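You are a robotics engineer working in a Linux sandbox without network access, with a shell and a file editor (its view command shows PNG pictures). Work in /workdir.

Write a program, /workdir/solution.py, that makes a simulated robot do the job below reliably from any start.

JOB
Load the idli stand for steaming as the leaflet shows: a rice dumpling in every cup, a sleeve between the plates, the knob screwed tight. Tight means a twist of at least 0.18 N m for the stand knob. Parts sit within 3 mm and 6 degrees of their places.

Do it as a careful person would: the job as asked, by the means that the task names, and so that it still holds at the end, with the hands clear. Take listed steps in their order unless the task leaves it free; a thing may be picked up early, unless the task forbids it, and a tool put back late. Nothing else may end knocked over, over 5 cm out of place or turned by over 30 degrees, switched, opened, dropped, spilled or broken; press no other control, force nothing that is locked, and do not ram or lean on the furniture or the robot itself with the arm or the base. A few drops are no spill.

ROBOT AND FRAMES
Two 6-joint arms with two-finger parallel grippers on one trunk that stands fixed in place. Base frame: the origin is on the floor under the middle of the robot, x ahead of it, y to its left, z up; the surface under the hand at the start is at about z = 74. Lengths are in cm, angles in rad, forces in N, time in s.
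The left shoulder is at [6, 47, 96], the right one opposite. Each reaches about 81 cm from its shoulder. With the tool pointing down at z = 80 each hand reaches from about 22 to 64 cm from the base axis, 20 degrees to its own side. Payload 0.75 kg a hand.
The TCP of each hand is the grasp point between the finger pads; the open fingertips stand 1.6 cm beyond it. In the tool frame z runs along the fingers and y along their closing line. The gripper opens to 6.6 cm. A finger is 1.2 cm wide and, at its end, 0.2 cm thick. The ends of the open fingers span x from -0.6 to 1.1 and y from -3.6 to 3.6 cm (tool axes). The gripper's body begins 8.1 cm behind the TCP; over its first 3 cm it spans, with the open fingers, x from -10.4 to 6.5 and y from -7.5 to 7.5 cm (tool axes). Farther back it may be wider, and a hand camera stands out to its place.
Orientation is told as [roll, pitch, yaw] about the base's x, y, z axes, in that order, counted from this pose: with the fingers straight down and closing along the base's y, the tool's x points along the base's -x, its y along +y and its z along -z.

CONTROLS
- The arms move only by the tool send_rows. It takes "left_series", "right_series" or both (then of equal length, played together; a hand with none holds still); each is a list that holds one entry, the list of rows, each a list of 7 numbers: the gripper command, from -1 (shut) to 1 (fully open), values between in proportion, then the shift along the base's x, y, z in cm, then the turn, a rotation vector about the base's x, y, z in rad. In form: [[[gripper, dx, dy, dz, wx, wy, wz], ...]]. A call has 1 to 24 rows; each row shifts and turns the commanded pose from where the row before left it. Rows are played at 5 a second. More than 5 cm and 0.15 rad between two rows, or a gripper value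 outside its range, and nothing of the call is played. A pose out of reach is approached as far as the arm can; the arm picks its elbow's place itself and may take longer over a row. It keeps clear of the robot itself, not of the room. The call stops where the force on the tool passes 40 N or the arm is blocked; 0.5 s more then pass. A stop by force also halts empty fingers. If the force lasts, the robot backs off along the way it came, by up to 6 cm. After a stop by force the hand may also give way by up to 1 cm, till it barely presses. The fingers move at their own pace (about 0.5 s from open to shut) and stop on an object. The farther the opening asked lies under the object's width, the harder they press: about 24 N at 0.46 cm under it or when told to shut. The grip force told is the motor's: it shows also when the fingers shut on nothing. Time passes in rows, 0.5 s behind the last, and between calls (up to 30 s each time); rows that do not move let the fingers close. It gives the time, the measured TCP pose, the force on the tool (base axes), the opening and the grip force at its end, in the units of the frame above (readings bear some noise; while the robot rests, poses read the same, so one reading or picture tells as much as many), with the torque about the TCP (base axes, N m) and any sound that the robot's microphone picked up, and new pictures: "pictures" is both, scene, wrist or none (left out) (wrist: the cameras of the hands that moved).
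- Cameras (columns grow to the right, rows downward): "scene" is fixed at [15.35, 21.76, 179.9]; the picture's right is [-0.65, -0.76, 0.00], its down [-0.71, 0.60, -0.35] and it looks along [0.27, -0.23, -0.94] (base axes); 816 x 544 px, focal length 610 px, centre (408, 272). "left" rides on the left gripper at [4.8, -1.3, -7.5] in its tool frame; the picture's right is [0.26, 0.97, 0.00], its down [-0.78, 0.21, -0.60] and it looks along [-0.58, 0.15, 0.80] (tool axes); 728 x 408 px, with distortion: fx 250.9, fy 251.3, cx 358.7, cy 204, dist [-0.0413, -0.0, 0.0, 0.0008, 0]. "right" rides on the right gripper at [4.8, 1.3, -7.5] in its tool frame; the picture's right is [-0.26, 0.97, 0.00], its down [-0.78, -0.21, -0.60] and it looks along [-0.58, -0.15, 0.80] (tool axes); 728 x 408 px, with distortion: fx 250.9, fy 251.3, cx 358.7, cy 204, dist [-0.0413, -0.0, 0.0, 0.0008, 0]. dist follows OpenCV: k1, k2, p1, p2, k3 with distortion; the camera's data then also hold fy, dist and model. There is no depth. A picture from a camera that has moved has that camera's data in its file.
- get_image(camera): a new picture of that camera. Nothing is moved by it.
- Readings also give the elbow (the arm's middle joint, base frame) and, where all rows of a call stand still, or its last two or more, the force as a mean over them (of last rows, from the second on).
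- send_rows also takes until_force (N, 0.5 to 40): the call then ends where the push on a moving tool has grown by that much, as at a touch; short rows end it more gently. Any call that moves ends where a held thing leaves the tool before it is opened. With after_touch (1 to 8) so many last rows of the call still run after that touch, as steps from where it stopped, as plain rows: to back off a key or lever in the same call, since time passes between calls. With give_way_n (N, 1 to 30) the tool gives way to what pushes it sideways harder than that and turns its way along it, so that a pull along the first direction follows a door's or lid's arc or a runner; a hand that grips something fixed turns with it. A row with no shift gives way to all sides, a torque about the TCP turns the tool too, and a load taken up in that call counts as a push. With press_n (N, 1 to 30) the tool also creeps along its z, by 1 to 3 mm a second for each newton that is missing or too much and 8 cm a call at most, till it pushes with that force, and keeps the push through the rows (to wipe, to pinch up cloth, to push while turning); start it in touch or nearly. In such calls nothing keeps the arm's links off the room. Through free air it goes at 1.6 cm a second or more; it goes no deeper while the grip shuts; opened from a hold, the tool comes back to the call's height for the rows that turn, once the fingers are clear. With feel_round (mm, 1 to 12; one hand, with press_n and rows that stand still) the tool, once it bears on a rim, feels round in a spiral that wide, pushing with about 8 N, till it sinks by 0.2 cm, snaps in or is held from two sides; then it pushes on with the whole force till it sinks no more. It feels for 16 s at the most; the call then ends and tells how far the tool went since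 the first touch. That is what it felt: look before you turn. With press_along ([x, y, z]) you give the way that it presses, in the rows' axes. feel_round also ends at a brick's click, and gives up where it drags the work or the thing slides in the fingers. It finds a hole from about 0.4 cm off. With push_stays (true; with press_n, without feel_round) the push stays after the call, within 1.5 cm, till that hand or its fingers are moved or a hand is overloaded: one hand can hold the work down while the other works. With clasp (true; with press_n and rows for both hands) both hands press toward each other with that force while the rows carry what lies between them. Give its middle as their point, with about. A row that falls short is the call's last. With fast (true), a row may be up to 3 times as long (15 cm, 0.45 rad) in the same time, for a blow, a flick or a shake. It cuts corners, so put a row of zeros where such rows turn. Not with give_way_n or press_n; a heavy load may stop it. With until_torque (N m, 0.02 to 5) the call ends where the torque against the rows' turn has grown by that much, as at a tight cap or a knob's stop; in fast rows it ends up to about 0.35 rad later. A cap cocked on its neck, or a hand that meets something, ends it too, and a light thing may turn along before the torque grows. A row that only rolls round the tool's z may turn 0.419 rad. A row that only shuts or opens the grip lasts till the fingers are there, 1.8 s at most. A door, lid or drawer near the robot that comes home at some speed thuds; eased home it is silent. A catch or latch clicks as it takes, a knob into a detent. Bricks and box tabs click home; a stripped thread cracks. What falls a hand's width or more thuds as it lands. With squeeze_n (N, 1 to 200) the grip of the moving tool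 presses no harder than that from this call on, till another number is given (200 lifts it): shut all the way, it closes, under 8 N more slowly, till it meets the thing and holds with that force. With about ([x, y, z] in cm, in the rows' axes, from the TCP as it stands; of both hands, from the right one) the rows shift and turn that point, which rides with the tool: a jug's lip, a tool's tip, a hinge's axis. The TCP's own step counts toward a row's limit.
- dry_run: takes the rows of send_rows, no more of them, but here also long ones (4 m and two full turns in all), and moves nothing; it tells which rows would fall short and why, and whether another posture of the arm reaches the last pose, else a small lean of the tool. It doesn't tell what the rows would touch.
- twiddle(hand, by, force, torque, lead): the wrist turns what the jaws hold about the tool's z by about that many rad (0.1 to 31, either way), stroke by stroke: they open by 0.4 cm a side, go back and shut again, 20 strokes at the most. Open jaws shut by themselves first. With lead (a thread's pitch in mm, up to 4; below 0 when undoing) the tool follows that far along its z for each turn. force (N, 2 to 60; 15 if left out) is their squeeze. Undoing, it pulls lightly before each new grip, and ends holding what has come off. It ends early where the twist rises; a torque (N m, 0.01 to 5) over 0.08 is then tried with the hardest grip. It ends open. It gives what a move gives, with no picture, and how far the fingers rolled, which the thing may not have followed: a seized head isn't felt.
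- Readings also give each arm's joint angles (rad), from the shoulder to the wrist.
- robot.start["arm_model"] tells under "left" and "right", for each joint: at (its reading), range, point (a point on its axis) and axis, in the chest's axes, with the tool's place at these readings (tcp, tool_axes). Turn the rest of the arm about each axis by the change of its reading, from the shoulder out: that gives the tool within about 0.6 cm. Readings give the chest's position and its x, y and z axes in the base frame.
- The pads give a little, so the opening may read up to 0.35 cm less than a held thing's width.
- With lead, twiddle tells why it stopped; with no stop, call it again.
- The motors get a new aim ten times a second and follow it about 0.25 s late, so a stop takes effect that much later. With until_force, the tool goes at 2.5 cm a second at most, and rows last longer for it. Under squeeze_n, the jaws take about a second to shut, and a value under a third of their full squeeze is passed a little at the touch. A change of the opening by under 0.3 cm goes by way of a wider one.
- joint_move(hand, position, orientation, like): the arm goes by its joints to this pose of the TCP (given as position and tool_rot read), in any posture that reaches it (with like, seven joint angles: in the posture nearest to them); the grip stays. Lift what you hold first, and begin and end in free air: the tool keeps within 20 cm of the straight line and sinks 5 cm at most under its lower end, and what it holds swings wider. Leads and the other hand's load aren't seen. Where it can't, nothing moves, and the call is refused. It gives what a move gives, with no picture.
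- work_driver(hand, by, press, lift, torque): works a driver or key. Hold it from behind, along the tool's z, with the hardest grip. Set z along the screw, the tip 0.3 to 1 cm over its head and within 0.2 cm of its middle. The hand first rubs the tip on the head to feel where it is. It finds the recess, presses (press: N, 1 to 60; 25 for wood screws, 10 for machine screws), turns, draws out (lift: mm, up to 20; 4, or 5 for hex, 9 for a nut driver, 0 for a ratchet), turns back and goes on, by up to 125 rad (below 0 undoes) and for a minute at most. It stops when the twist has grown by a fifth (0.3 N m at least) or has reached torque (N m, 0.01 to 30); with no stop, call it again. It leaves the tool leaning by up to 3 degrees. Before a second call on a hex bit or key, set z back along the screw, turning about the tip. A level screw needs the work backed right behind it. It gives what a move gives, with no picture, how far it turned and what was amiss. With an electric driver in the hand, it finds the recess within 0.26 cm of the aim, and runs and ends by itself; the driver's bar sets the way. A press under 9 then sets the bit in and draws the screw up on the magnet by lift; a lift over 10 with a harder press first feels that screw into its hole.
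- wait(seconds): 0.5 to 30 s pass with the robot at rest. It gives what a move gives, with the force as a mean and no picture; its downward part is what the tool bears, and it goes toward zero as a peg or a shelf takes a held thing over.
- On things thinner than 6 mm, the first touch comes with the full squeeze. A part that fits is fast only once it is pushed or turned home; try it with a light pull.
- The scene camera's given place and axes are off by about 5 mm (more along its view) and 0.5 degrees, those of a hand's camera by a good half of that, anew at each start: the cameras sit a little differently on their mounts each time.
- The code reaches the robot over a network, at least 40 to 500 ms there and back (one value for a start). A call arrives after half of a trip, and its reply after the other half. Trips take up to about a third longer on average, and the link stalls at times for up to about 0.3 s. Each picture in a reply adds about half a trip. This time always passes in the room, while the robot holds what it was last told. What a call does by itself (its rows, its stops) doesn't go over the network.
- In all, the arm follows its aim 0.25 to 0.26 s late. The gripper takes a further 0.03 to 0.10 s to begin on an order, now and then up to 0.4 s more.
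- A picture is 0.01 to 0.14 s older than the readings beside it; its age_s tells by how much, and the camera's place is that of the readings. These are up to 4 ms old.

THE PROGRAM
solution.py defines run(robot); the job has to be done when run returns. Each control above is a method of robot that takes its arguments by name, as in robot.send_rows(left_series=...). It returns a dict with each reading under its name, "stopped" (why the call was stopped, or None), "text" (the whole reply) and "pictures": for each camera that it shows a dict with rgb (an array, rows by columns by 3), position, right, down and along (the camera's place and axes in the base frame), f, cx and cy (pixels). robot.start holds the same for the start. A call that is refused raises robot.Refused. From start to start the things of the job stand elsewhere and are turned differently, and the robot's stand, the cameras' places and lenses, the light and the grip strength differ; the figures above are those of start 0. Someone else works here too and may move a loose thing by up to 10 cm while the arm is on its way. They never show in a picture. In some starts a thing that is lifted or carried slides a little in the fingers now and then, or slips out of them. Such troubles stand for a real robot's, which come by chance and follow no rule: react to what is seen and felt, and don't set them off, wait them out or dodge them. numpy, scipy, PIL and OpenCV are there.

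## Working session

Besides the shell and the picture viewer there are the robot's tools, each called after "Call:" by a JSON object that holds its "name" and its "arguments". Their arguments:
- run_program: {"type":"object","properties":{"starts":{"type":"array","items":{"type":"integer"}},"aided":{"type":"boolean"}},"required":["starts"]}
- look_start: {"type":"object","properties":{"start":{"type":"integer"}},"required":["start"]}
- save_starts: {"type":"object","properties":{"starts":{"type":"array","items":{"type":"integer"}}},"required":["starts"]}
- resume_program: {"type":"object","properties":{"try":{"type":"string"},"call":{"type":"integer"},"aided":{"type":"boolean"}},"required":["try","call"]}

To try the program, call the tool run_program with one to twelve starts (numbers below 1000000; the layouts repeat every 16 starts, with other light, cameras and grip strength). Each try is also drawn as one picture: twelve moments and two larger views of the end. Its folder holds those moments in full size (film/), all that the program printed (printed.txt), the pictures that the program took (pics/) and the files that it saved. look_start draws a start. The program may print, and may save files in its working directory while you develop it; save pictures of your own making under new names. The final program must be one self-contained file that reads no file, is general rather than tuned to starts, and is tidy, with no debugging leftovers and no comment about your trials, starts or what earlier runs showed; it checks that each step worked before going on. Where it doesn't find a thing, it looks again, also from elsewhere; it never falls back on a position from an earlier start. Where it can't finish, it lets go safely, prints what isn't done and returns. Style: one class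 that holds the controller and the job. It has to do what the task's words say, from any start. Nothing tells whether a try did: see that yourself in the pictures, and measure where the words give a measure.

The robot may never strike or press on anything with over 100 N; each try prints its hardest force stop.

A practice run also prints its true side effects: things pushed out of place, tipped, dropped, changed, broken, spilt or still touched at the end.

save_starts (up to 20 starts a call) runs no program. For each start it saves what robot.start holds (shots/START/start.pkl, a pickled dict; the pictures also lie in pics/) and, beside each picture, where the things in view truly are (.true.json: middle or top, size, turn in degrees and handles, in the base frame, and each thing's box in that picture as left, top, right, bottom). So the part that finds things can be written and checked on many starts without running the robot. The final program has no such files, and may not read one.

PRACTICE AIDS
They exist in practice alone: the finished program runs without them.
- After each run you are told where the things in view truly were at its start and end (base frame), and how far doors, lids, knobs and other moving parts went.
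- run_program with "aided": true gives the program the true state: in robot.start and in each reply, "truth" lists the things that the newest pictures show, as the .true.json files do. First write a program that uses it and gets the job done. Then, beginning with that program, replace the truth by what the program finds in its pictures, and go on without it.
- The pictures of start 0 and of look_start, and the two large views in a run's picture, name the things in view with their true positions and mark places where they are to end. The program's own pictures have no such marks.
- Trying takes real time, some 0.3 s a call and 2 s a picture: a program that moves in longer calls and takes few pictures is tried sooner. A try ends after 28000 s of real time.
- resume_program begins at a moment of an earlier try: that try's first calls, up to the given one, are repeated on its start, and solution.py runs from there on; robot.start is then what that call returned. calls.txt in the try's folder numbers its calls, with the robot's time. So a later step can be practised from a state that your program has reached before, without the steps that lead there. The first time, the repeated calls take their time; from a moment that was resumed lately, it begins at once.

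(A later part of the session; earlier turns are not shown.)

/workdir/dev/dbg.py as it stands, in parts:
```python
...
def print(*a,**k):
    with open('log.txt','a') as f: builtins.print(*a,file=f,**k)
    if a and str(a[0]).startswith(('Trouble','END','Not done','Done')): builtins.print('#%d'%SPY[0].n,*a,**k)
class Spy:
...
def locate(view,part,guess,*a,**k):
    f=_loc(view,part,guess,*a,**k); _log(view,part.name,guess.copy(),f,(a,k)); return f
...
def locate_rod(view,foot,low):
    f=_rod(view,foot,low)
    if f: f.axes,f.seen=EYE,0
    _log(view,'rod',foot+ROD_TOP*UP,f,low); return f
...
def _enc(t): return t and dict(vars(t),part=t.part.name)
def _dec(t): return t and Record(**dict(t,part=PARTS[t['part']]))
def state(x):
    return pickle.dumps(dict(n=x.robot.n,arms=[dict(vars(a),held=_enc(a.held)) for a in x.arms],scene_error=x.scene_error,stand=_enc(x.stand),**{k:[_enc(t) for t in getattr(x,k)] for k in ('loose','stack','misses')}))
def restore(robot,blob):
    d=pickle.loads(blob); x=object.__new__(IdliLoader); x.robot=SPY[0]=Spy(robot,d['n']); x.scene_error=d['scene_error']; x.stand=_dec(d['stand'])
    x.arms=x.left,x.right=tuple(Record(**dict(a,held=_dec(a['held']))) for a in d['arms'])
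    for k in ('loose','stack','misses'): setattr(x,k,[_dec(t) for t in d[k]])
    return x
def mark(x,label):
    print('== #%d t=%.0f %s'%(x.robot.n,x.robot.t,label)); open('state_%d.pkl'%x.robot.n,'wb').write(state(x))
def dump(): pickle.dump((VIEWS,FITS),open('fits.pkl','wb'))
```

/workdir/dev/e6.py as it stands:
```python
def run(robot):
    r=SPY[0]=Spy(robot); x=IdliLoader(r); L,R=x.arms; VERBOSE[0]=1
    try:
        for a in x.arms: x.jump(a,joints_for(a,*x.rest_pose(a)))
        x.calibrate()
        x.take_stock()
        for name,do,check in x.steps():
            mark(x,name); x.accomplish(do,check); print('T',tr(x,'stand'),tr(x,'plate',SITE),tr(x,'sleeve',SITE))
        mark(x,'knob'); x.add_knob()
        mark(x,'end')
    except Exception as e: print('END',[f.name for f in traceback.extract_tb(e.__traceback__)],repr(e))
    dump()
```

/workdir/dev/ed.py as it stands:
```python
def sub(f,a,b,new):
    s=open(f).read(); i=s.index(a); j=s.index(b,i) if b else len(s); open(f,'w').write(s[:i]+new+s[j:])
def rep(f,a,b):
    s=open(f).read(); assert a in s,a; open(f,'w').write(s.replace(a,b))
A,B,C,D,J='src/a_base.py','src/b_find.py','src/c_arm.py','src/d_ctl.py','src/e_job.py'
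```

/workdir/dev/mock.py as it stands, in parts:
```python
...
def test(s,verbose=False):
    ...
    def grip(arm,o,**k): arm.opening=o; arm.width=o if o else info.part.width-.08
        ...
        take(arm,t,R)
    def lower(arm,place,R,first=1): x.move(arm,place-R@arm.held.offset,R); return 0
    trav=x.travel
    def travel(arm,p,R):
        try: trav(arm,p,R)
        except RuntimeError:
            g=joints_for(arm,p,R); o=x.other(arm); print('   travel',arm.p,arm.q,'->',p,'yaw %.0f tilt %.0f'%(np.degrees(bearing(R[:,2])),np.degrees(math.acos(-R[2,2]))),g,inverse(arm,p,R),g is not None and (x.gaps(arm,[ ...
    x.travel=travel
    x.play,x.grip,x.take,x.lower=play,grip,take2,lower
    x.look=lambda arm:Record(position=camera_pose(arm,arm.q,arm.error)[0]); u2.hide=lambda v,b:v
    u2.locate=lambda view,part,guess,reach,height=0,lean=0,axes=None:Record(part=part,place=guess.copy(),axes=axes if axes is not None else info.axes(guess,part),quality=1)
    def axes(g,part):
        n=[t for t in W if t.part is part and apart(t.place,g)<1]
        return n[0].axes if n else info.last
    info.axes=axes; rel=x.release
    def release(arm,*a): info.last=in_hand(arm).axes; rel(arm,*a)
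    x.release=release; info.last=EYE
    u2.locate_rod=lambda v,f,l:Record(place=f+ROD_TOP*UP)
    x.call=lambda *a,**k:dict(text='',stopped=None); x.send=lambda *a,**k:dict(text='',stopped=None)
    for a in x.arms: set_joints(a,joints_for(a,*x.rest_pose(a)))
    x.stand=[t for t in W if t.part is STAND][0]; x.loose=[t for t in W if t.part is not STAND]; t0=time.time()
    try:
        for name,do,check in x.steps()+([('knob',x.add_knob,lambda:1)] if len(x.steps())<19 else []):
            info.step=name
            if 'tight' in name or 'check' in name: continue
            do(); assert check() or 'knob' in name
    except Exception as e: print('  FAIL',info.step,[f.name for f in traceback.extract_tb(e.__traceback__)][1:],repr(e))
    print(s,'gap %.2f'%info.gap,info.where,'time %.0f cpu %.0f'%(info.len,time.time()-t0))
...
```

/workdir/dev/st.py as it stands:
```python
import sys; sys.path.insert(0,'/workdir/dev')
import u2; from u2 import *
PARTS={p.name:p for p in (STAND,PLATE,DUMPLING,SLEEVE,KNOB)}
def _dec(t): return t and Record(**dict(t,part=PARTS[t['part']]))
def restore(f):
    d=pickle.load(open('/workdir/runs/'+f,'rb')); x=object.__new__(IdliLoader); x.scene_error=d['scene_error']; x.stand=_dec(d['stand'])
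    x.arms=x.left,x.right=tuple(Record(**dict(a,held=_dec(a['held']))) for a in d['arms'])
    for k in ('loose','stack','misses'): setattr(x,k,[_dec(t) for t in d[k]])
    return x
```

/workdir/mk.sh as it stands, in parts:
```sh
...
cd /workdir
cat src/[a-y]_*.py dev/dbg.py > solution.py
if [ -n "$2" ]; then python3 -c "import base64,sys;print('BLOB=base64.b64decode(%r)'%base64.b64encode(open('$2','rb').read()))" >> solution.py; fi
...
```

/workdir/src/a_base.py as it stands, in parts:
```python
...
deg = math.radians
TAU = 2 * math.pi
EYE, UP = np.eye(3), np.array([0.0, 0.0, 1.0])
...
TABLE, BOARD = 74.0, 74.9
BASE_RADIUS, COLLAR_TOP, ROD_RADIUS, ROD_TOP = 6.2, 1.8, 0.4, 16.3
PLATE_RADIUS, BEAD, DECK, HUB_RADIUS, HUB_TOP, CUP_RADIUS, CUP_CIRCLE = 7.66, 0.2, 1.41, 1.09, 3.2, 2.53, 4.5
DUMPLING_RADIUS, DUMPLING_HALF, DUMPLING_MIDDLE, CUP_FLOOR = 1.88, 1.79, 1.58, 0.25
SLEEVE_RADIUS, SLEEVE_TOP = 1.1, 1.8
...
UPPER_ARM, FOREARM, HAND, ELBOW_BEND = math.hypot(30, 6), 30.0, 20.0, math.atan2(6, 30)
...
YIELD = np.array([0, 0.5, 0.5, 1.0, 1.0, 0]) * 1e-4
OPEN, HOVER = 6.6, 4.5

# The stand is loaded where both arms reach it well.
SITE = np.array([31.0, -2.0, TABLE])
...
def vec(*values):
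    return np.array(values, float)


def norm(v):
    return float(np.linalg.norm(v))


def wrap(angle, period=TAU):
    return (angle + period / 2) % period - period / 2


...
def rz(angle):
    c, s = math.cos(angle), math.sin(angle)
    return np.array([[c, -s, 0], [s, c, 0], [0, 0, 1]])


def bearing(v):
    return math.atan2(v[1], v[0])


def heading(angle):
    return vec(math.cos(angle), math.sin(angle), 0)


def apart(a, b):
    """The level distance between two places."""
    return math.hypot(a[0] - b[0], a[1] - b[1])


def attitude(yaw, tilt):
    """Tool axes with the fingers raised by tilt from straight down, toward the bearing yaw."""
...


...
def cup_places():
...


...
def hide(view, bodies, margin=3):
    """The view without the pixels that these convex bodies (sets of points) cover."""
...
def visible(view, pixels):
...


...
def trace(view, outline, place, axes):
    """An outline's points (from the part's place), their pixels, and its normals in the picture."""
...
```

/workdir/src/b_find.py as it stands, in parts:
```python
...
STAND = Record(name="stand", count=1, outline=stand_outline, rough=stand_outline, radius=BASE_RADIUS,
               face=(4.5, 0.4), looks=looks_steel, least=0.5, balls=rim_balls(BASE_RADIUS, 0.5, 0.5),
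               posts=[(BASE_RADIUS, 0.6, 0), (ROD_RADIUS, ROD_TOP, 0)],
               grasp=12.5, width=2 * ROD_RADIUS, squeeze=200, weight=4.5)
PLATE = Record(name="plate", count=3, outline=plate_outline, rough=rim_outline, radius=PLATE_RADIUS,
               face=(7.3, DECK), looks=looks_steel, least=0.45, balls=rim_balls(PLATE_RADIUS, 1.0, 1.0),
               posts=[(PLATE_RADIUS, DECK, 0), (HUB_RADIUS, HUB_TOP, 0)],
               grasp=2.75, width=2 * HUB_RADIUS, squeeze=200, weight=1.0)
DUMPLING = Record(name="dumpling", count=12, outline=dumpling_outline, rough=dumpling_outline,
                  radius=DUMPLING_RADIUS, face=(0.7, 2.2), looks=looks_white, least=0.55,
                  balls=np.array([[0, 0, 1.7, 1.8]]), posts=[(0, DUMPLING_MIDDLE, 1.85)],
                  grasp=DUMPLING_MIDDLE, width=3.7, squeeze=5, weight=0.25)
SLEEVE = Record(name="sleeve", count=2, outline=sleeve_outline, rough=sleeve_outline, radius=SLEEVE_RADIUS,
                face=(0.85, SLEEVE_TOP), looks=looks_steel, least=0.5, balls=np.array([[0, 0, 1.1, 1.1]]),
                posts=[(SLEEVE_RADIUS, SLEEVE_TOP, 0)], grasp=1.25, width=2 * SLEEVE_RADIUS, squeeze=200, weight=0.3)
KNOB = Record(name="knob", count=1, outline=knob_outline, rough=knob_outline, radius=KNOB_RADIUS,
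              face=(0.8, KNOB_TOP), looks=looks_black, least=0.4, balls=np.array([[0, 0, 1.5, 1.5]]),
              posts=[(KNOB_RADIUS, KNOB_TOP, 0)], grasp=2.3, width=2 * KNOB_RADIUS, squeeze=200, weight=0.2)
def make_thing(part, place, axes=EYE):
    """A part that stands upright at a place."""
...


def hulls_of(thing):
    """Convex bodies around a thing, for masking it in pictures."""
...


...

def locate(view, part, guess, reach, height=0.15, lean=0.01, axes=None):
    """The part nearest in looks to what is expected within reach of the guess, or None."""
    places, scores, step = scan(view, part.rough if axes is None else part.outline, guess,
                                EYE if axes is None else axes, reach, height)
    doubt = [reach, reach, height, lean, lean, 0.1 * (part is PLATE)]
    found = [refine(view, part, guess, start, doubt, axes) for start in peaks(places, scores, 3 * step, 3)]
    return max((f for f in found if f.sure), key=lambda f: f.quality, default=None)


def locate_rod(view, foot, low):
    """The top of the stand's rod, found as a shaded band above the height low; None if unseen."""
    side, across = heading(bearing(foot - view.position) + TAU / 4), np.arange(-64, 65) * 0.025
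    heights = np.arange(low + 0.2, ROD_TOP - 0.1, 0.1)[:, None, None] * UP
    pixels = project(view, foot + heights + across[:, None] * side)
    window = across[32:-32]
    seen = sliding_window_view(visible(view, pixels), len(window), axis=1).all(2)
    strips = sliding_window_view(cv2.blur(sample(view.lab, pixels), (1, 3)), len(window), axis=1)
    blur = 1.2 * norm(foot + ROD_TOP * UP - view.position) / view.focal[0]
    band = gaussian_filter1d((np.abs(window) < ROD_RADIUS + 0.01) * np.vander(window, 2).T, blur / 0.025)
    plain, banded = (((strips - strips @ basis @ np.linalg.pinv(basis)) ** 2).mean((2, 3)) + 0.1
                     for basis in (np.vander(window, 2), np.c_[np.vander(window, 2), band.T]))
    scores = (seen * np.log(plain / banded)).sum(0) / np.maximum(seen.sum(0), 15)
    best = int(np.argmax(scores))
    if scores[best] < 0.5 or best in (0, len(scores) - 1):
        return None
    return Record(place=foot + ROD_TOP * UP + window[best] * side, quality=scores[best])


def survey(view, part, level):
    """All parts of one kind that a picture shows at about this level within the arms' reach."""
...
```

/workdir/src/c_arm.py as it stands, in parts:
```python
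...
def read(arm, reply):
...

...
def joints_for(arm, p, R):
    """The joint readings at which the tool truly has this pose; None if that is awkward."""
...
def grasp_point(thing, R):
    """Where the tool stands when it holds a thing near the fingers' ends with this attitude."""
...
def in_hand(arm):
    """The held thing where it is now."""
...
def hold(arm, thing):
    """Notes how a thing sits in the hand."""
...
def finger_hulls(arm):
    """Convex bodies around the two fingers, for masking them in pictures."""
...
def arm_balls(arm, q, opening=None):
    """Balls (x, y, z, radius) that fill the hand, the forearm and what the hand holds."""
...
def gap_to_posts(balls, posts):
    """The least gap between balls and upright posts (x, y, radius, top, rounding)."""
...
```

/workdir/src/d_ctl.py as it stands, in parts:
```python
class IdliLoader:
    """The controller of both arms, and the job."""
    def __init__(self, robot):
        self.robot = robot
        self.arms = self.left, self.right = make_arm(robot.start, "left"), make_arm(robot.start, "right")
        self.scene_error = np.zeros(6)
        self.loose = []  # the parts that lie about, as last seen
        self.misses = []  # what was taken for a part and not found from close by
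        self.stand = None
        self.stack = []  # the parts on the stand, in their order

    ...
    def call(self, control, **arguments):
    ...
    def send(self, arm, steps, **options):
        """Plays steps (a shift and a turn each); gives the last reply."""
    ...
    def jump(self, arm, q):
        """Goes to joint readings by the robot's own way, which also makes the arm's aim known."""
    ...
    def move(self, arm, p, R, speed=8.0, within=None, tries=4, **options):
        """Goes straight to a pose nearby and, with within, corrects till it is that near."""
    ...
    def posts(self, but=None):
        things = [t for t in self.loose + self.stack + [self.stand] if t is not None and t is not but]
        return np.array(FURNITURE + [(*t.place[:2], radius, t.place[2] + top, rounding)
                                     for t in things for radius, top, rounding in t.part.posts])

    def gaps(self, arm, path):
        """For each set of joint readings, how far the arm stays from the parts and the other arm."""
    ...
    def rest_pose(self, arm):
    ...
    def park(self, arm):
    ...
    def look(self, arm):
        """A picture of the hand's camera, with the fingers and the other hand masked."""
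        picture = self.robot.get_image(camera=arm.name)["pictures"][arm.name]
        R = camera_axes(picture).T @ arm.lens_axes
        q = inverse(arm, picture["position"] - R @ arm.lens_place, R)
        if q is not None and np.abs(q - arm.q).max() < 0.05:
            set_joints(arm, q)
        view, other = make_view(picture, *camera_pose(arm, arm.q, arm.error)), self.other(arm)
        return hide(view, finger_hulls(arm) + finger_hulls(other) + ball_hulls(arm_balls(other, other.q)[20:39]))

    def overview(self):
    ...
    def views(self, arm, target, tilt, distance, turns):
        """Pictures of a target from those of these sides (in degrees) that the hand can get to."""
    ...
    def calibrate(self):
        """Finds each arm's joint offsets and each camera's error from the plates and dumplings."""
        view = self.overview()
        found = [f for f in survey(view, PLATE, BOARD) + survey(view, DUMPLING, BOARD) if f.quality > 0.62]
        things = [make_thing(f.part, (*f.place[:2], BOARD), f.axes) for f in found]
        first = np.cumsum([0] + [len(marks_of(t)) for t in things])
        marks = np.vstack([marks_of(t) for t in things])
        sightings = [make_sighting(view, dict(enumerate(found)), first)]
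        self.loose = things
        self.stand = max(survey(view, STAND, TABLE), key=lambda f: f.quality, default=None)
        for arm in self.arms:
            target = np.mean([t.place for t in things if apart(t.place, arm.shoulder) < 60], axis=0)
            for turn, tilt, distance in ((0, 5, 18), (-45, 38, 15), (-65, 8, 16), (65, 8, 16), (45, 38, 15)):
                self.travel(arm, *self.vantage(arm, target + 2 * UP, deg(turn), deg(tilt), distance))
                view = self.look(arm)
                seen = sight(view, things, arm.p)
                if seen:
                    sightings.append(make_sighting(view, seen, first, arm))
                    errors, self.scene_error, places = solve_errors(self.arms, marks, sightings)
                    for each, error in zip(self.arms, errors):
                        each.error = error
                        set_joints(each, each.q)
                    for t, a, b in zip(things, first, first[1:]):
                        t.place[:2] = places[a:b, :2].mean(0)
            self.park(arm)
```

View /workdir/dev/a.png

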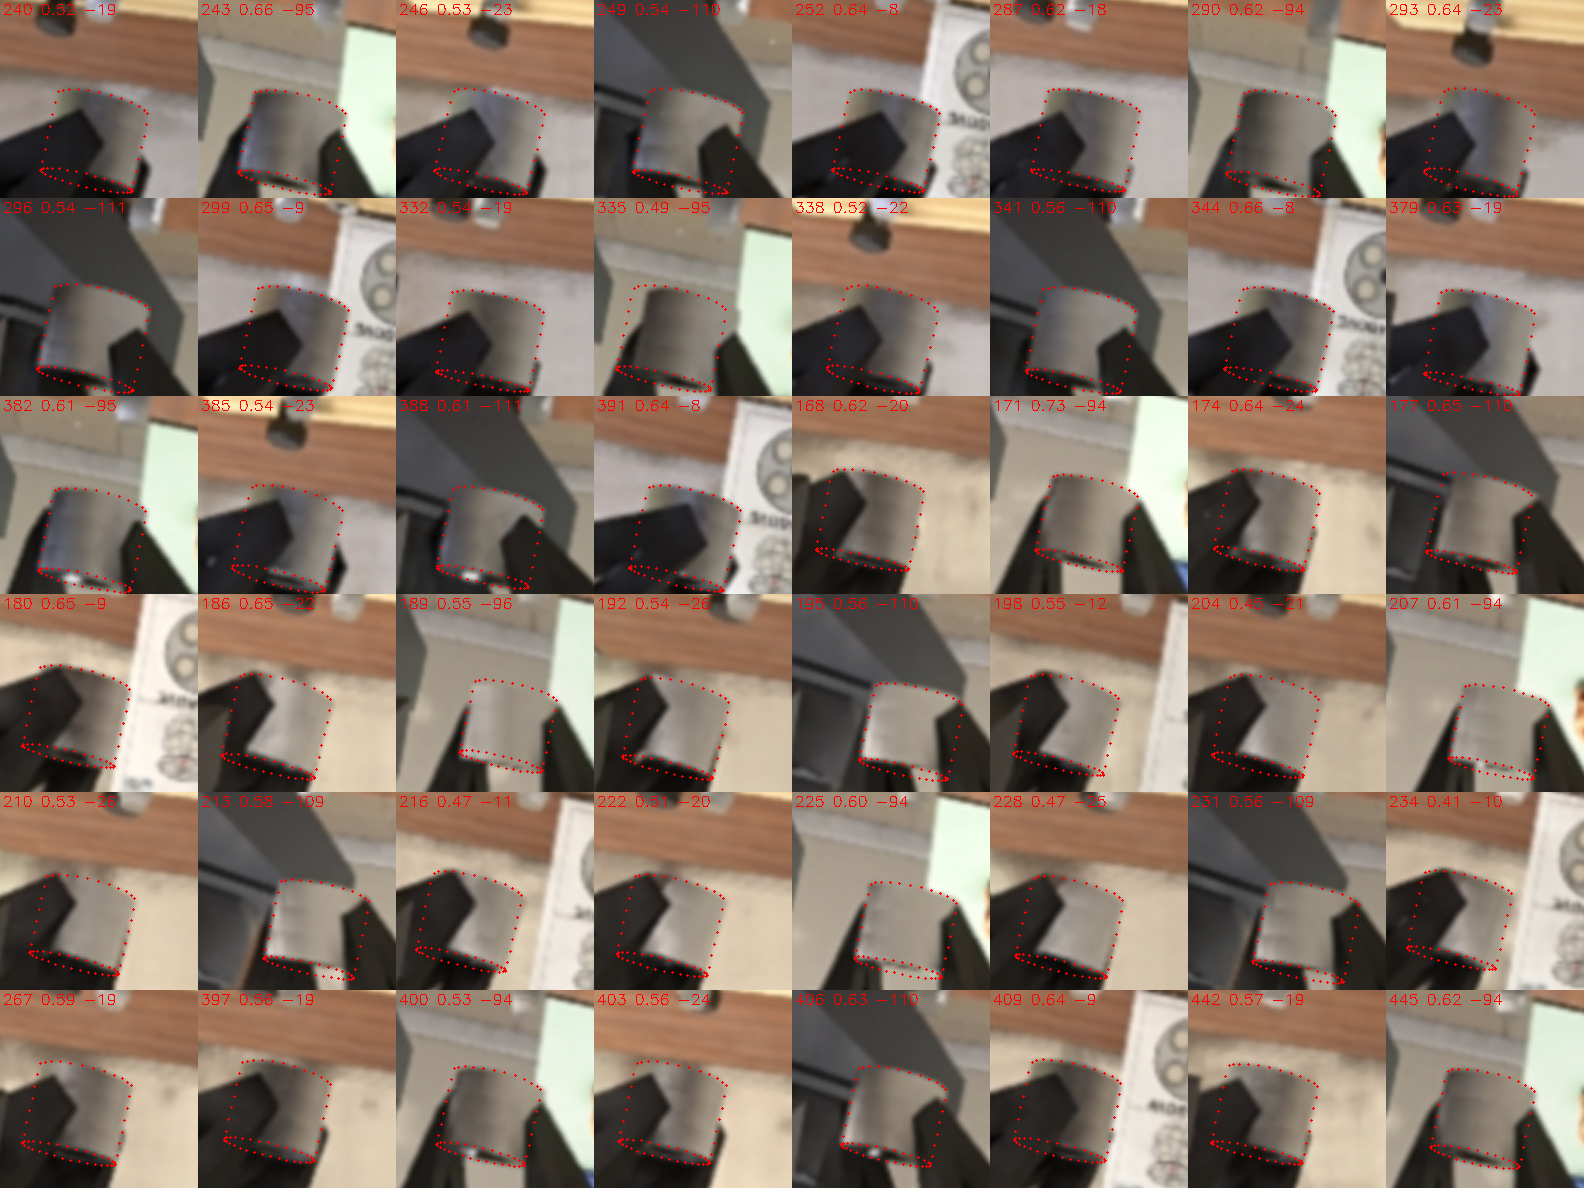

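```bash
cd /workdir && cp -r src src_v1 && cat > src/e_job.py <<'E'

    # ------------------------------------------------------------ keeping track of the parts

    @property
    def stand(self):
        return next((t for t in self.loose if t.part is STAND), None)

    def missing(self, part):
        known = self.loose + self.stack + [arm.held for arm in self.arms if arm.held]
        return part.count - sum(t.part is part for t in known)

    def forget(self, thing):
        self.loose = [t for t in self.loose if t is not thing]

    def note(self, view, parts):
        """Adds what a picture shows of the parts whose places are not known."""
        for part in parts:
            for f in survey(view, part, TABLE if part is STAND else BOARD) if self.missing(part) else []:
                taken = any(apart(f.place, t.place) < t.part.radius + 0.6 * part.radius for t in self.loose)
                doubted = sum(t.part is part and apart(f.place, t.place) < 1.5 for t in self.misses) > 1
                near = norm(f.place - view.position) < (32 if part.radius < DUMPLING_RADIUS else 200)
                if self.missing(part) and near and f.place[0] < 71 and not taken and not doubted:
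                    self.loose.append(make_thing(part, (*f.place[:2], TABLE) if part is STAND else f.place, f.axes))

    def take_stock(self):
        """Looks over the table with both arms out of the way."""
        for arm in self.arms:
            self.park(arm)
        view = self.overview()
        if self.stack:
            found = locate(view, PLATE, self.on_stand(PLATE)[-1].place, 11)
            if found and apart(found.place, self.stand.place) > 1.5:
                self.shift_stand(found.place)
        view = hide(view, [hull for t in self.stack for hull in hulls_of(t)])
        self.loose = [t for t in self.loose if t.part in (SLEEVE, KNOB)
                      or visible(view, trace(view, t.part.rough, t.place, t.axes)[1]).mean() < 0.7]
        self.note(view, (STAND, PLATE, DUMPLING))

    def seek(self, part):
        """The loose parts of a kind; if none is known, the hands' cameras search the table."""
        spots = [(self.right, x, y) for x, y in ((62, -20), (60, -8), (60, -32), (46, -12), (44, -32), (30, -18))]
        spots += [(self.left, x, y) for x, y in ((50, 34), (56, 14), (40, 12), (30, 20))]
        for arm, x, y in spots[::-1] if part in (STAND, PLATE) else spots:
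            if any(t.part is part for t in self.loose):
                break
            self.park(self.other(arm))
            for view in self.views(arm, vec(x, y, BOARD), 35, 13, (25, -25)):
                self.note(hide(view, [hull for t in self.stack for hull in hulls_of(t)]),
                          (STAND, PLATE, DUMPLING, KNOB, SLEEVE))
        found = [t for t in self.loose if t.part is part]
        if not found:
            raise RuntimeError(f"no {part.name} is to be seen")
        return found

    # ------------------------------------------------------------ taking and leaving

    def ease(self, arm, thing, R):
        """How well the hand gets at a thing with this attitude; below 0 where it doesn't."""
        p = grasp_point(thing, R)
        path = [joints_for(arm, p + shift, R) for shift in (0, -2 * R[:, 2], -HOVER * R[:, 2], 3 * UP)]
        if any(q is None for q in path):
            return -9.0
        posts = self.posts(but=thing)
        posts = posts[posts[:, 3] + posts[:, 4] > thing.place[2] + thing.part.grasp]
        gap = min(gap_to_posts(arm_balls(arm, q, thing.part.width + 1.6), posts) for q in path)
        posture = (min(min(q[4] for q in path), 0.7) + min(path[0][2] - ELBOW_BEND, 0.8)
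                   + 5 * min(arm.limits[1][1] - path[0][1], 0.1))
        return gap - 0.2 if gap < 0.2 else min(gap, 1.3) + posture - 0.1 * abs(path[0][3]) - 0.1 * abs(path[0][5])

    def best_attitude(self, arm, thing, tilts, turns=range(-90, 91, 15)):
        """The easiest attitude for a thing, with its ease."""
        options = [attitude(bearing(thing.place - arm.shoulder) + deg(turn), deg(tilt))
                   for tilt in tilts for turn in turns]
        return max(((self.ease(arm, thing, R), R) for R in options), key=lambda option: option[0])

    def close_on(self, arm, thing, R):
        """Brings the open fingers around a thing from nearby, and shuts them."""
        p = grasp_point(thing, R)
        self.move(arm, p - 2.5 * R[:, 2], R)
        self.move(arm, p, R, speed=5.0, within=0.15, relax=True)
        self.grip(arm, 0, squeeze_n=thing.part.squeeze)
        arm.gripped = max(arm.width, thing.part.width - 0.3)
        if abs(arm.width - thing.part.width + 0.1) > 0.4:
            raise RuntimeError(f"the {thing.part.name} was not gripped well")

    def take(self, arm, thing, R):
        """Picks up a loose thing with this attitude."""
        part = thing.part
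        self.park(self.other(arm))
        self.grip(arm, min(part.width + 2.2, 5.3))
        self.travel(arm, grasp_point(thing, R) - HOVER * R[:, 2], R)
        found = locate(self.look(arm), part, thing.place, 1.6, 0.9)
        if found is None:
            self.misses.append(thing)
            self.forget(thing)
            raise RuntimeError(f"the {part.name} is not where it was")
        vars(thing).update(vars(make_thing(part, found.place, found.axes)))
        self.close_on(arm, thing, R)
        self.forget(thing)
        hold(arm, thing)
        arm.held.offset[1] = 0
        self.move(arm, grasp_point(thing, R) + 3 * UP, R, speed=6.0, within=0.8)

    def inspect(self, arm):
        """Measures how the held part sits in the fingers; gives the picture."""
        view, expected = self.look(arm), in_hand(arm)
        lean = 0.06 if expected.part is PLATE else 0.03
        found = locate(view, expected.part, expected.place, 0.6, 0.6, lean, expected.axes)
        if found:
            hold(arm, found)
        return view

    def carry(self, arm, place, R, **options):
        """Moves the held thing straight to a place nearby."""
        self.move(arm, place - R @ arm.held.offset, R, **options)

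    def release(self, arm, spare=1.6):
        """Opens the fingers and draws them back along their length."""
        arm.held, arm.load = None, 0.0
        self.grip(arm, min(arm.width + spare, OPEN))
        self.move(arm, arm.p - HOVER * arm.R[:, 2], arm.R, speed=6.0)

    def lower(self, arm, place, R, first=1.0):
        """Lets the held thing down over a place, in small steps from the height first on, till it rests."""
        self.carry(arm, place + first * UP, R, speed=4.0)
        for height in np.arange(first - 0.4, -2.1, -0.4):
            self.carry(arm, place + height * UP, R, speed=4.0, learn=False)
            if in_hand(arm).place[2] - place[2] - height > 0.35 + 0.04 * arm.load:
                arm.load = 0.0
                self.move(arm, arm.p, arm.R, learn=False, relax=True)
                return
        raise RuntimeError(f"the {arm.held.part.name} finds nothing to rest on")

    def set_aside(self, arm):
        """Puts the held thing on a free patch of the table; gives it."""
        part, tilt = arm.held.part, math.acos(min(-arm.held.turn[2, 2], 1))
        spots = [make_thing(part, (x, arm.sign * y, TABLE)) for x in (30, 33, 27) for y in (22, 28, 34)]
        spot = max(spots, key=lambda s: min([apart(s.place, t.place) - t.part.radius - part.radius
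                                             for t in self.loose] + [5]))
        R = self.best_attitude(arm, spot, [math.degrees(tilt)])[1]
        self.travel(arm, spot.place + 3 * UP - R @ arm.held.offset, R)
        self.lower(arm, spot.place, R, first=2.5 if part is STAND else 1.0)
        self.loose.append(make_thing(part, spot.place, in_hand(arm).axes))
        self.release(arm)
        return self.loose[-1]

    # ------------------------------------------------------------ what is on the stand

    def on_stand(self, part):
        return [t for t in self.stack if t.part is part]

    def rod_top(self):
        return self.stand.place + ROD_TOP * UP

    def seat(self):
        """Where the next part comes to rest on the rod."""
        height = COLLAR_TOP + HUB_TOP * len(self.on_stand(PLATE)) + SLEEVE_TOP * len(self.on_stand(SLEEVE))
        return self.stand.place + height * UP

    def shift_stand(self, place):
        shift = np.r_[(place - self.stand.place)[:2], 0]
        for t in self.stack + [self.stand]:
            t.place = t.place + shift

    def cups(self):
        """Where dumplings sit in the upper plate, the farthest from the right arm first."""
        plate = self.on_stand(PLATE)[-1]
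        return sorted((plate.place + plate.axes @ cup + CUP_FLOOR * UP for cup in cup_places()),
                      key=lambda cup: -apart(cup, self.right.shoulder))

    def upper_load(self):
        """The parts that are on the upper plate."""
        return [t for t in self.stack if t.place[2] > self.on_stand(PLATE)[-1].place[2]]

    def empty_cups(self):
        return [cup for cup in self.cups() if all(apart(cup, t.place) > 2.5 for t in self.upper_load())]

    def wanted_yaw(self, below):
        """The turn of a plate: the lowest has no cup behind the rod for the right hand, the others are staggered."""
        if not below:
            return bearing(self.stand.place - self.right.shoulder) + TAU / 8
        yaws = [bearing(t.axes[:, 0]) + (len(below) - k) * TAU / 8 for k, t in enumerate(below)]
        return yaws[0] + np.mean([wrap(yaw - yaws[0], TAU / 4) for yaw in yaws])

    def stagger_error(self):
        """How far the upper plate is turned from sitting staggered on those below."""
        *below, plate = self.on_stand(PLATE)
        return wrap(bearing(plate.axes[:, 0]) - self.wanted_yaw(below), TAU / 4) if below else 0.0

    def measure_plate(self, view, reach):
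        """Finds the upper plate in a picture and notes its turn and the stand's place; None if unseen."""
        plate = self.on_stand(PLATE)[-1]
        hands = [in_hand(arm) for arm in self.arms if arm.held]
        view = hide(view, [hull for t in self.upper_load() + hands for hull in hulls_of(t)])
        tries = (locate(view, PLATE, plate.place, reach, 0.5, 0.01, axes) for axes in (plate.axes, None))
        found = max((f for f in tries if f and abs(f.place[2] - plate.place[2]) < 1),
                    key=lambda f: f.quality, default=None)
        if found:
            self.shift_stand(found.place)
            turn = rz(wrap(bearing(found.axes[:, 0]) - bearing(plate.axes[:, 0]), TAU / 4))
            for t in self.upper_load() + [plate]:
                t.place, t.axes = plate.place + turn @ (t.place - plate.place), turn @ t.axes
        return found

    def sits(self, view, part, place, rise):
        """Whether a part is seen at a place; rise is how much too high this picture shows things."""
        reach = 0.5 if part is DUMPLING else 0.15
        found = locate(view, part, place + rise * UP, reach, 0.15)
        return found is not None and norm(found.place - place - rise * UP) < reach + 0.15

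    def review(self, *expected):
        """Looks at the stand, from more sides if need be, and notes what is on its upper plate."""
        self.park(self.left)
        self.stack += expected
        seen, measured = [], False
        for view in self.views(self.right, self.seat() - 1.5 * UP, 32, 18, (-35, 35, 0)):
            if len(self.on_stand(PLATE)) == len(self.on_stand(SLEEVE)):
                found = locate(view, PLATE, self.seat(), 2.0, 0.6)
                if found and abs(found.place[2] - self.seat()[2]) < 1:
                    self.stack.append(make_thing(PLATE, self.seat(), found.axes))
            if not self.stack:
                found = locate(view, STAND, self.stand.place, 2.0, 0.6)
                if found:
                    return self.shift_stand(found.place)
                continue
            found, plate = self.measure_plate(view, 2.0), self.on_stand(PLATE)[-1]
            if found is None:
                continue
            measured = True
            places = [(DUMPLING, cup) for cup in self.cups()]
            places += [(SLEEVE, plate.place + HUB_TOP * UP)] * (len(self.on_stand(PLATE)) < PLATE.count)
            seen += [make_thing(part, place) for part, place in places
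                     if all(apart(place, t.place) > 2.5 for t in seen)
                     and self.sits(view, part, place, found.place[2] - plate.place[2])]
            doubtful = [t for t in self.upper_load() if t.part is not KNOB
                        and all(apart(t.place, s.place) > 2.5 for s in seen)]
            if not doubtful:
                break
        if not measured:
            raise RuntimeError("the stand is not where it was")
        self.stack = [t for t in self.stack if t.part is KNOB or t.place[2] <= plate.place[2]] + seen
        if doubtful:
            raise RuntimeError(f"a {doubtful[0].part.name} is not seen in its place")

    # ------------------------------------------------------------ putting parts on the rod

    def misalignment(self, arm):
        """The level shift that brings the held part over the rod, by views of both from two sides."""
        other, top, sides, offsets = self.other(arm), self.rod_top(), [], []
        own = [] if arm.held.part is PLATE else [self.inspect(arm)]
        turns = (40, 25, 50, -50) if own else (-35, 35, 0, -50, 50)
        for view in itertools.chain(own, self.views(other, top - 0.5 * UP, 56, 14 - 3 * len(own), turns)):
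            held = in_hand(arm)
            found = locate(view, held.part, held.place, 0.8, 0.5, 0.01, held.axes, lenient=True)
            rod = found and locate_rod(hide(view, hulls_of(found)), self.stand.place, self.seat()[2] - TABLE)
            if rod:
                sides.append(heading(bearing(top - view.position) + TAU / 4)[:2])
                offsets.append(sides[-1] @ (rod.place - found.place)[:2])
                if len(sides) > 1 and np.linalg.svd(sides)[1][1] > 0.5:
                    return np.r_[np.linalg.lstsq(np.array(sides), offsets, rcond=None)[0], 0]
        raise RuntimeError("the rod's end is not to be seen from two sides")

    def push_down(self, arm, R, heights):
        """Slides the held part down the rod through these heights; False where it sticks."""
        for height in heights:
            place = np.r_[self.stand.place[:2], height]
            self.carry(arm, place, R, speed=1.5 if height > self.rod_top()[2] - 2 else 4.0, learn=False)
            if in_hand(arm).place[2] > height + 0.85:
                return False
        return True

    def slide_on(self, arm, R):
        """Puts the held part on the rod and down on the stack."""
        for _ in range(4):
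            self.travel(arm, self.rod_top() + 2.5 * UP - R @ arm.held.offset, R)
            if arm.held.part is PLATE:
                self.inspect(arm)
                yaw = bearing(in_hand(arm).axes[:, 0])
                R = rz(yaw + wrap(self.wanted_yaw(self.on_stand(PLATE)) - yaw, TAU / 4)) @ arm.held.turn.T
            self.carry(arm, self.rod_top() + 1.8 * UP, R, speed=5.0, within=0.2, relax=True)
            self.shift_stand(self.misalignment(arm) + in_hand(arm).place)
            self.carry(arm, self.rod_top() + 0.6 * UP, R, speed=2.0, within=0.12)
            entry, seat = self.rod_top()[2] - 1.6, self.seat()[2] - 0.1
            if self.push_down(arm, R, np.linspace(entry, seat, int((entry - seat) / 3) + 2)):
                return self.release(arm)
            self.carry(arm, self.rod_top() + 2.5 * UP, R, speed=4.0, learn=False)
        raise RuntimeError(f"the {arm.held.part.name} does not go on the rod")

    # ------------------------------------------------------------ the steps of the job

    def bring_stand(self):
        """Carries the stand by its rod to where both arms reach it."""
        arm, stand = self.left, self.seek(STAND)[0]
        self.take(arm, stand, self.best_attitude(arm, stand, [48], (-30, -40, -20, 30))[1])
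        for place in (vec(SITE[0] + 1, stand.place[1], TABLE), SITE):
            R = attitude(bearing(place - arm.shoulder) - deg(30), deg(48))
            self.travel(arm, place + 3 * UP - R @ arm.held.offset, R)
            self.carry(arm, place + 3 * UP, R, within=0.6)
        self.lower(arm, SITE, R, first=2.5)
        self.loose.append(make_thing(STAND, SITE))
        self.release(arm, 3.0)
        self.review()

    def add_plate(self):
        """Holds a plate by two flats of its eight-sided hub, so that its turn in the hand stays."""
        arm, count = self.left, len(self.on_stand(PLATE))
        plate = min(self.seek(PLATE), key=lambda t: apart(t.place, arm.shoulder))
        wanted, handy = self.wanted_yaw(self.on_stand(PLATE)), bearing(self.stand.place - arm.shoulder) - deg(40)
        last = handy + wrap(wanted + TAU / 16 - handy, TAU / 8)
        first = last + bearing(plate.axes[:, 0]) - wanted - bearing(plate.place - arm.shoulder)
        turn = math.degrees(wrap(first + deg(40), TAU / 4)) - 40
        options = [self.best_attitude(arm, plate, [40], [turn + quarter]) for quarter in (0, 90, -90)]
        self.take(arm, plate, next((R for ease, R in options if ease > 1), options[0][1]))
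        self.slide_on(arm, attitude(last, deg(40)))
        self.review()
        if len(self.on_stand(PLATE)) == count:
            raise RuntimeError("the plate is not seen on the stand")

    def add_dumpling(self):
        arm, seat = self.right, make_thing(DUMPLING, self.empty_cups()[0] + DROP * UP)
        leaving = {tilt: self.best_attitude(arm, seat, [tilt], range(-120, 121, 10)) for tilt in (12, 20, 28, 36)}
        for dumpling in sorted(self.seek(DUMPLING), key=lambda t: -t.place[0]):
            taking = {tilt: self.best_attitude(arm, dumpling, [tilt]) for tilt in leaving}
            tilt = max(leaving, key=lambda t: min(taking[t][0], leaving[t][0]) - 0.005 * t)
            if min(taking[tilt][0], leaving[tilt][0]) > 0:
                break
        else:
            raise RuntimeError("no dumpling is within reach")
        self.take(arm, dumpling, taking[tilt][1])
        R = leaving[tilt][1]
        self.travel(arm, seat.place + 3 * UP - R @ arm.held.offset, R)
        found = self.measure_plate(self.inspect(arm), 1.2)
        if found is None:
            raise RuntimeError("the plate is not where it was")
        cup = min(self.cups(), key=lambda cup: apart(cup, seat.place))
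        rise = found.place[2] - self.on_stand(PLATE)[-1].place[2]
        self.carry(arm, cup + (rise + DROP) * UP, R, speed=5.0, within=0.2, relax=True)
        self.release(arm, 0.9)
        self.stack.append(make_thing(DUMPLING, cup))
        if not self.empty_cups() or not self.sits(self.look(arm), DUMPLING, cup, rise):
            self.review()

    def turn_plate(self):
        """Turns the upper plate on the rod by its hub till it sits staggered."""
        arm, plate, error = self.right, self.on_stand(PLATE)[-1], self.stagger_error()
        own = bearing(plate.place - arm.shoulder)
        R = attitude(own + wrap(bearing(plate.axes[:, 0]) + TAU / 16 - own, TAU / 8), 0)
        self.grip(arm, PLATE.width + 1.2)
        self.travel(arm, grasp_point(plate, R) + HOVER * UP, R)
        found = self.measure_plate(self.look(arm), 1.0)
        if found is None:
            raise RuntimeError("the plate is not where it was")
        self.close_on(arm, found, R)
        self.move(arm, arm.p, rz(-error) @ arm.R, learn=False, relax=True)
        self.release(arm, 1.2)
        self.review()

    def add_sleeve(self):
        arm = self.right
        options = [(self.best_attitude(arm, t, [42, 45, 48, 51, 54]), t) for t in self.seek(SLEEVE)]
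        (_, R), sleeve = max(options, key=lambda option: option[0][0])
        self.take(arm, sleeve, R)
        self.slide_on(arm, attitude(bearing(self.stand.place - arm.shoulder) + deg(28), math.acos(-R[2, 2])))
        self.review(make_thing(SLEEVE, self.seat()))

    def add_knob(self):
        arm, knob = self.right, self.seek(KNOB)[0]
        if self.best_attitude(arm, knob, [0])[0] < 0:
            self.take(arm, knob, self.best_attitude(arm, knob, [25, 35, 45])[1])
            knob = self.set_aside(arm)
        self.take(arm, knob, self.best_attitude(arm, knob, [0])[1])
        R = attitude(bearing(self.stand.place - arm.shoulder), 0)
        self.travel(arm, self.rod_top() + 2.5 * UP - R @ arm.held.offset, R)
        self.carry(arm, self.rod_top() + 1.2 * UP, R, speed=5.0, within=0.2, relax=True)
        self.measure_plate(self.inspect(arm), 1.2)
        self.stack.append(make_thing(KNOB, self.seat()))

    # ------------------------------------------------------------ the job

    def next_step(self):
        """The leaflet's next step, judged by what is on the stand; None when all is done."""
        plates = len(self.on_stand(PLATE))
        if not plates and (self.stand is None or apart(self.stand.place, SITE) > 2.5):
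            return self.bring_stand
        if plates == len(self.on_stand(SLEEVE)):
            return self.add_plate
        if self.empty_cups():
            return self.add_dumpling
        if abs(self.stagger_error()) > deg(2.5):
            return self.turn_plate
        if plates < PLATE.count:
            return self.add_sleeve
        return None if self.on_stand(KNOB) else self.add_knob

    def free(self, arm):
        """Brings a hand that met with trouble into free air, and puts down what it holds."""
        self.call("wait", seconds=0.5)
        if arm.held and arm.width < 0.78 * arm.gripped:
            arm.held, arm.load = None, 0.0
        if arm.held:
            at = in_hand(arm).place
            on_rod = self.stand and apart(at, self.stand.place) < 1.5
            way = max(TABLE + ROD_TOP + 1.5 - at[2] if on_rod else 0, 1.5) * UP
        else:
            self.grip(arm, max(arm.opening, min(arm.gripped + 1.5, OPEN)))
            way = -HOVER * arm.R[:, 2] * (self.gaps(arm, [arm.q])[0] < 3 or arm.p[2] < 85)
        if arm.adrift:
            count = int(norm(way)) + 1
            self.send(arm, [np.r_[way / count, 0, 0, 0]] * count)
            self.jump(arm, arm.q)
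        elif norm(way):
            self.move(arm, arm.p + way, arm.R, speed=5.0, learn=False)
        if arm.held:
            self.set_aside(arm)

    def recover(self):
        """After trouble: frees the hands, and looks anew at the table and the stand."""
        for arm in self.arms:
            self.free(arm)
        self.take_stock()
        if self.stack or self.next_step() != self.bring_stand:
            self.review()

    def work(self):
        """Does step after step; gives up when troubles keep it from getting on."""
        troubles, step, most = 0, self.next_step(), 0
        while step and troubles < 10:
            try:
                step()
                step = self.next_step()
            except (RuntimeError, self.robot.Refused) as trouble:
                print(f"Trouble: {trouble}.")
                troubles, step = troubles + 1, self.recover
            if len(self.stack) > most:
                troubles, most = 0, len(self.stack)
E
python3 - <<'E'
exec(open('dev/ed.py').read())
rep(A,"OPEN, HOVER = 6.6, 4.5\n","OPEN, HOVER, DROP = 6.6, 4.5, 0.75\n")
rep(B,"grasp=DUMPLING_MIDDLE, width=3.7","grasp=1.7, width=3.7")
rep(B,"def locate(view, part, guess, reach, height=0.15, lean=0.01, axes=None):","def locate(view, part, guess, reach, height=0.15, lean=0.01, axes=None, lenient=False):")
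rep(B,"    return max((f for f in found if f.sure), key=lambda f: f.quality, default=None)\n\n\ndef locate_rod","    found = [f for f in found if f.sure or lenient and f.quality > 0.8 * part.least and f.seen > 0.3]\n    return max(found, key=lambda f: f.quality, default=None)\n\n\ndef locate_rod")
rep(B,"np.arange(-64, 65) * 0.025","np.arange(-80, 81) * 0.025")
rep(B,"    window = across[32:-32]\n","    window = across[48:-48]\n")
rep(B,"""    scores = (seen * np.log(plain / banded)).sum(0) / np.maximum(seen.sum(0), 15)
""","""    seen &= np.cumsum(seen[::-1], axis=0)[::-1] <= 45
    scores = (seen * np.log(plain / banded)).sum(0) / np.maximum(seen.sum(0), 15)
""")
rep(B,"ROD_TOP * UP + window[best] * side","ROD_TOP * UP + across[best + len(window) // 2] * side")
rep(D,"        self.stand = None\n","")
rep(D,"# the parts that lie about, as last seen","# the stand and the parts that lie about, as last seen")
rep(D,"things = [t for t in self.loose + self.stack + [self.stand] if t is not None and t is not but]","things = [t for t in self.loose + self.stack if t is not but]")
rep(D,"finger_hulls(arm) + finger_hulls(other) + ball_hulls","finger_hulls(arm) + ball_hulls")
rep(D,"""        self.loose = things
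        self.stand = max(survey(view, STAND, TABLE), key=lambda f: f.quality, default=None)
""","""        self.loose = list(things)
        self.note(view, [STAND])
""")
rep('dev/dbg.py',"scene_error=x.scene_error,stand=_enc(x.stand),","scene_error=x.scene_error,")
rep('dev/dbg.py',"; x.stand=_dec(d['stand'])","")
rep('dev/st.py',"; x.stand=_dec(d['stand'])","")
open('dev/dbg.py','a').write('''
def tall(x): return [(t['name'].split()[-1][:5],*t['centre'],t['yaw'],t['tilt']) for t in x.robot.truth or [] if apart(t['centre'],SITE)<9]
def _step(name):
    g=getattr(IdliLoader,name)
    def f(self):
        mark(self,name)
        try: g(self)
        finally: print('T',tall(self))
    f.__name__=name; setattr(IdliLoader,name,f)
for _n in 'bring_stand add_plate add_dumpling turn_plate add_sleeve add_knob tighten recover'.split():
    if hasattr(IdliLoader,_n): _step(_n)
''')
open('dev/e6.py','w').write('''def run(robot):
    r=SPY[0]=Spy(robot); x=IdliLoader(r); L,R=x.arms; VERBOSE[0]=1
    try:
        for a in x.arms: x.jump(a,joints_for(a,*x.rest_pose(a)))
        x.calibrate()
        x.take_stock()
        x.work()
        mark(x,'end')
    except Exception as e: print('END',[f.name for f in traceback.extract_tb(e.__traceback__)],repr(e))
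    dump()
''')
s=open('dev/mock.py').read()
a=s.index("    x.stand=[t for t"); b=s.index("    except Exception as e")
s=s[:a]+"""    x.loose=list(W); t0=time.time(); x.sits=lambda v,part,place,rise:any(t.part is part and norm(t.place-place)<.5 for t in x.stack)
    try:
        while x.next_step():
            info.step=x.next_step().__name__+str(len(x.stack))
            if 'tight' in info.step: break
            if 'add_plate' in info.step: info.await_plate=True
            x.next_step()()
"""+s[b:]
s=s.replace("u2.locate=lambda view,part,guess,reach,height=0,lean=0,axes=None:Record(","info.await_plate=False\n    u2.locate=lambda view,part,guess,reach,height=0,lean=0,axes=None,lenient=0:None if part is PLATE and reach==2 and height==.6 and not info.await_plate else (reach==2 and setattr(info,'await_plate',False)) or Record(")
s=s.replace("def lower(arm,place,R,first=1): x.move(arm,place-R@arm.held.offset,R); return 0","def lower(arm,place,R,first=1): x.move(arm,place-R@arm.held.offset,R)")
open('dev/mock.py','w').write(s)
E
python3 dev/mock.py "[0,3]" v; python3 dev/rod3.py 015 016
```

```text
   ease bring_stand0 stand [52.9  3.6 74. ] 3.06 yaw -83 tilt 48
   ease add_plate0 plate [48.5 42.5 74.9] 2.97 yaw -67 tilt 40
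   ease add_dumpling1 dumpling [ 56.8 -28.5  74.9] 3.26 yaw 35 tilt 12
   ease add_dumpling2 dumpling [ 56.8 -34.9  74.9] 3.3 yaw 13 tilt 12
   ease add_dumpling3 dumpling [ 56.6 -21.   74.9] 3.29 yaw 27 tilt 12
   ease add_dumpling4 dumpling [ 55.6 -14.7  74.9] 3.3 yaw 33 tilt 12
   ease add_sleeve5 sleeve [ 63.8 -14.6  74.9] 2.99 yaw -1 tilt 42
   ease add_plate6 plate [48.5 25.5 74.9] 3.0 yaw -96 tilt 40
   ease add_dumpling7 dumpling [ 51.4 -34.1  74.9] 3.17 yaw -29 tilt 12
   ease add_dumpling8 dumpling [ 50.5 -27.8  74.9] 3.23 yaw 23 tilt 12
   ease add_dumpling9 dumpling [ 50.1 -21.4  74.9] 3.29 yaw 30 tilt 12
   ease add_dumpling10 dumpling [ 49.1 -15.   74.9] 3.3 yaw 37 tilt 12
   ease add_sleeve11 sleeve [ 64.  -20.4  74.9] 3.06 yaw -20 tilt 42
   ease add_plate12 plate [62.7 34.  74.9] 2.68 yaw -33 tilt 40
   ease add_dumpling13 dumpling [ 44.9 -34.5  74.9] 3.1 yaw -57 tilt 12
   ease add_dumpling14 dumpling [ 44.  -28.1  74.9] 3.12 yaw -34 tilt 12
   ease add_dumpling15 dumpling [ 43.6 -21.7  74.9] 3.16 yaw 34 tilt 12
   ease add_dumpling16 dumpling [ 42.7 -15.4  74.9] 3.23 yaw 41 tilt 12
   ease add_knob17 knob [ 65.  -26.9  74.9] 3.26 yaw 19 tilt 25
   ease add_knob17 knob [ 30. -22.  74.] 3.22 yaw 0 tilt 0
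0 gap 1.26 add_dumpling4 time 475 cpu 6
   ease bring_stand0 stand [54.5 15.3 74. ] 3.02 yaw -73 tilt 48
   ease add_plate0 plate [48.5 52.5 74.9] 2.98 yaw -67 tilt 40
   ease add_dumpling1 dumpling [ 57.9 -10.1  74.9] 3.21 yaw 35 tilt 20
   ease add_dumpling2 dumpling [57.5 -3.7 74.9] 3.01 yaw 25 tilt 28
   ease add_dumpling3 dumpling [ 56.8 -17.2  74.9] 3.27 yaw 30 tilt 12
   ease add_dumpling4 dumpling [ 56.8 -23.6  74.9] 3.3 yaw 25 tilt 12
   ease add_sleeve5 sleeve [ 65.7 -11.4  74.9] 2.76 yaw 1 tilt 45
   ease add_plate6 plate [48.5 35.5 74.9] 2.99 yaw -96 tilt 40
   ease add_dumpling7 dumpling [ 51.6 -22.7  74.9] 3.3 yaw 28 tilt 12
   ease add_dumpling8 dumpling [51.4 -9.9 74.9] 3.3 yaw 39 tilt 12
   ease add_dumpling9 dumpling [ 51.2 -16.3  74.9] 3.3 yaw 34 tilt 12
   ease add_dumpling10 dumpling [51.  -3.5 74.9] 3.3 yaw 44 tilt 20
   ease add_sleeve11 sleeve [65.6 -4.4 74.9] 2.25 yaw 36 tilt 48
   ease add_plate12 plate [62.7 44.  74.9] 2.8 yaw -33 tilt 40
   ease add_dumpling13 dumpling [ 45.1 -22.6  74.9] 3.17 yaw 32 tilt 12
   ease add_dumpling14 dumpling [44.9 -9.8 74.9] 3.22 yaw 74 tilt 12
   ease add_dumpling15 dumpling [ 44.7 -16.2  74.9] 3.25 yaw 39 tilt 12
   ease add_dumpling16 dumpling [44.5 -3.4 74.9] 3.09 yaw 109 tilt 28
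   ease add_knob17 knob [ 65.  -17.9  74.9] 3.17 yaw 26 tilt 25
   ease add_knob17 knob [ 30. -22.  74.] 3.22 yaw 0 tilt 0
3 gap 1.26 add_dumpling4 time 472 cpu 5Traceback (most recent call last):
  File "/workdir/dev/rod3.py", line 15, in <module>
    cv2.polylines(im,[np.c_[np.arange(65)+32,279-sc*22].astype(np.int32)],False,(255,255,255),1)
                      ~~~~~^^^^^^^^^^^^^^^^^^^^^^^^^^^^
    res = self.concatenate(tuple(objs), axis=axis)
ValueError: all the input array dimensions except for the concatenation axis must match exactly, but along dimension 0, the array at index 0 has size 65 and the array at index 1 has size 97
```

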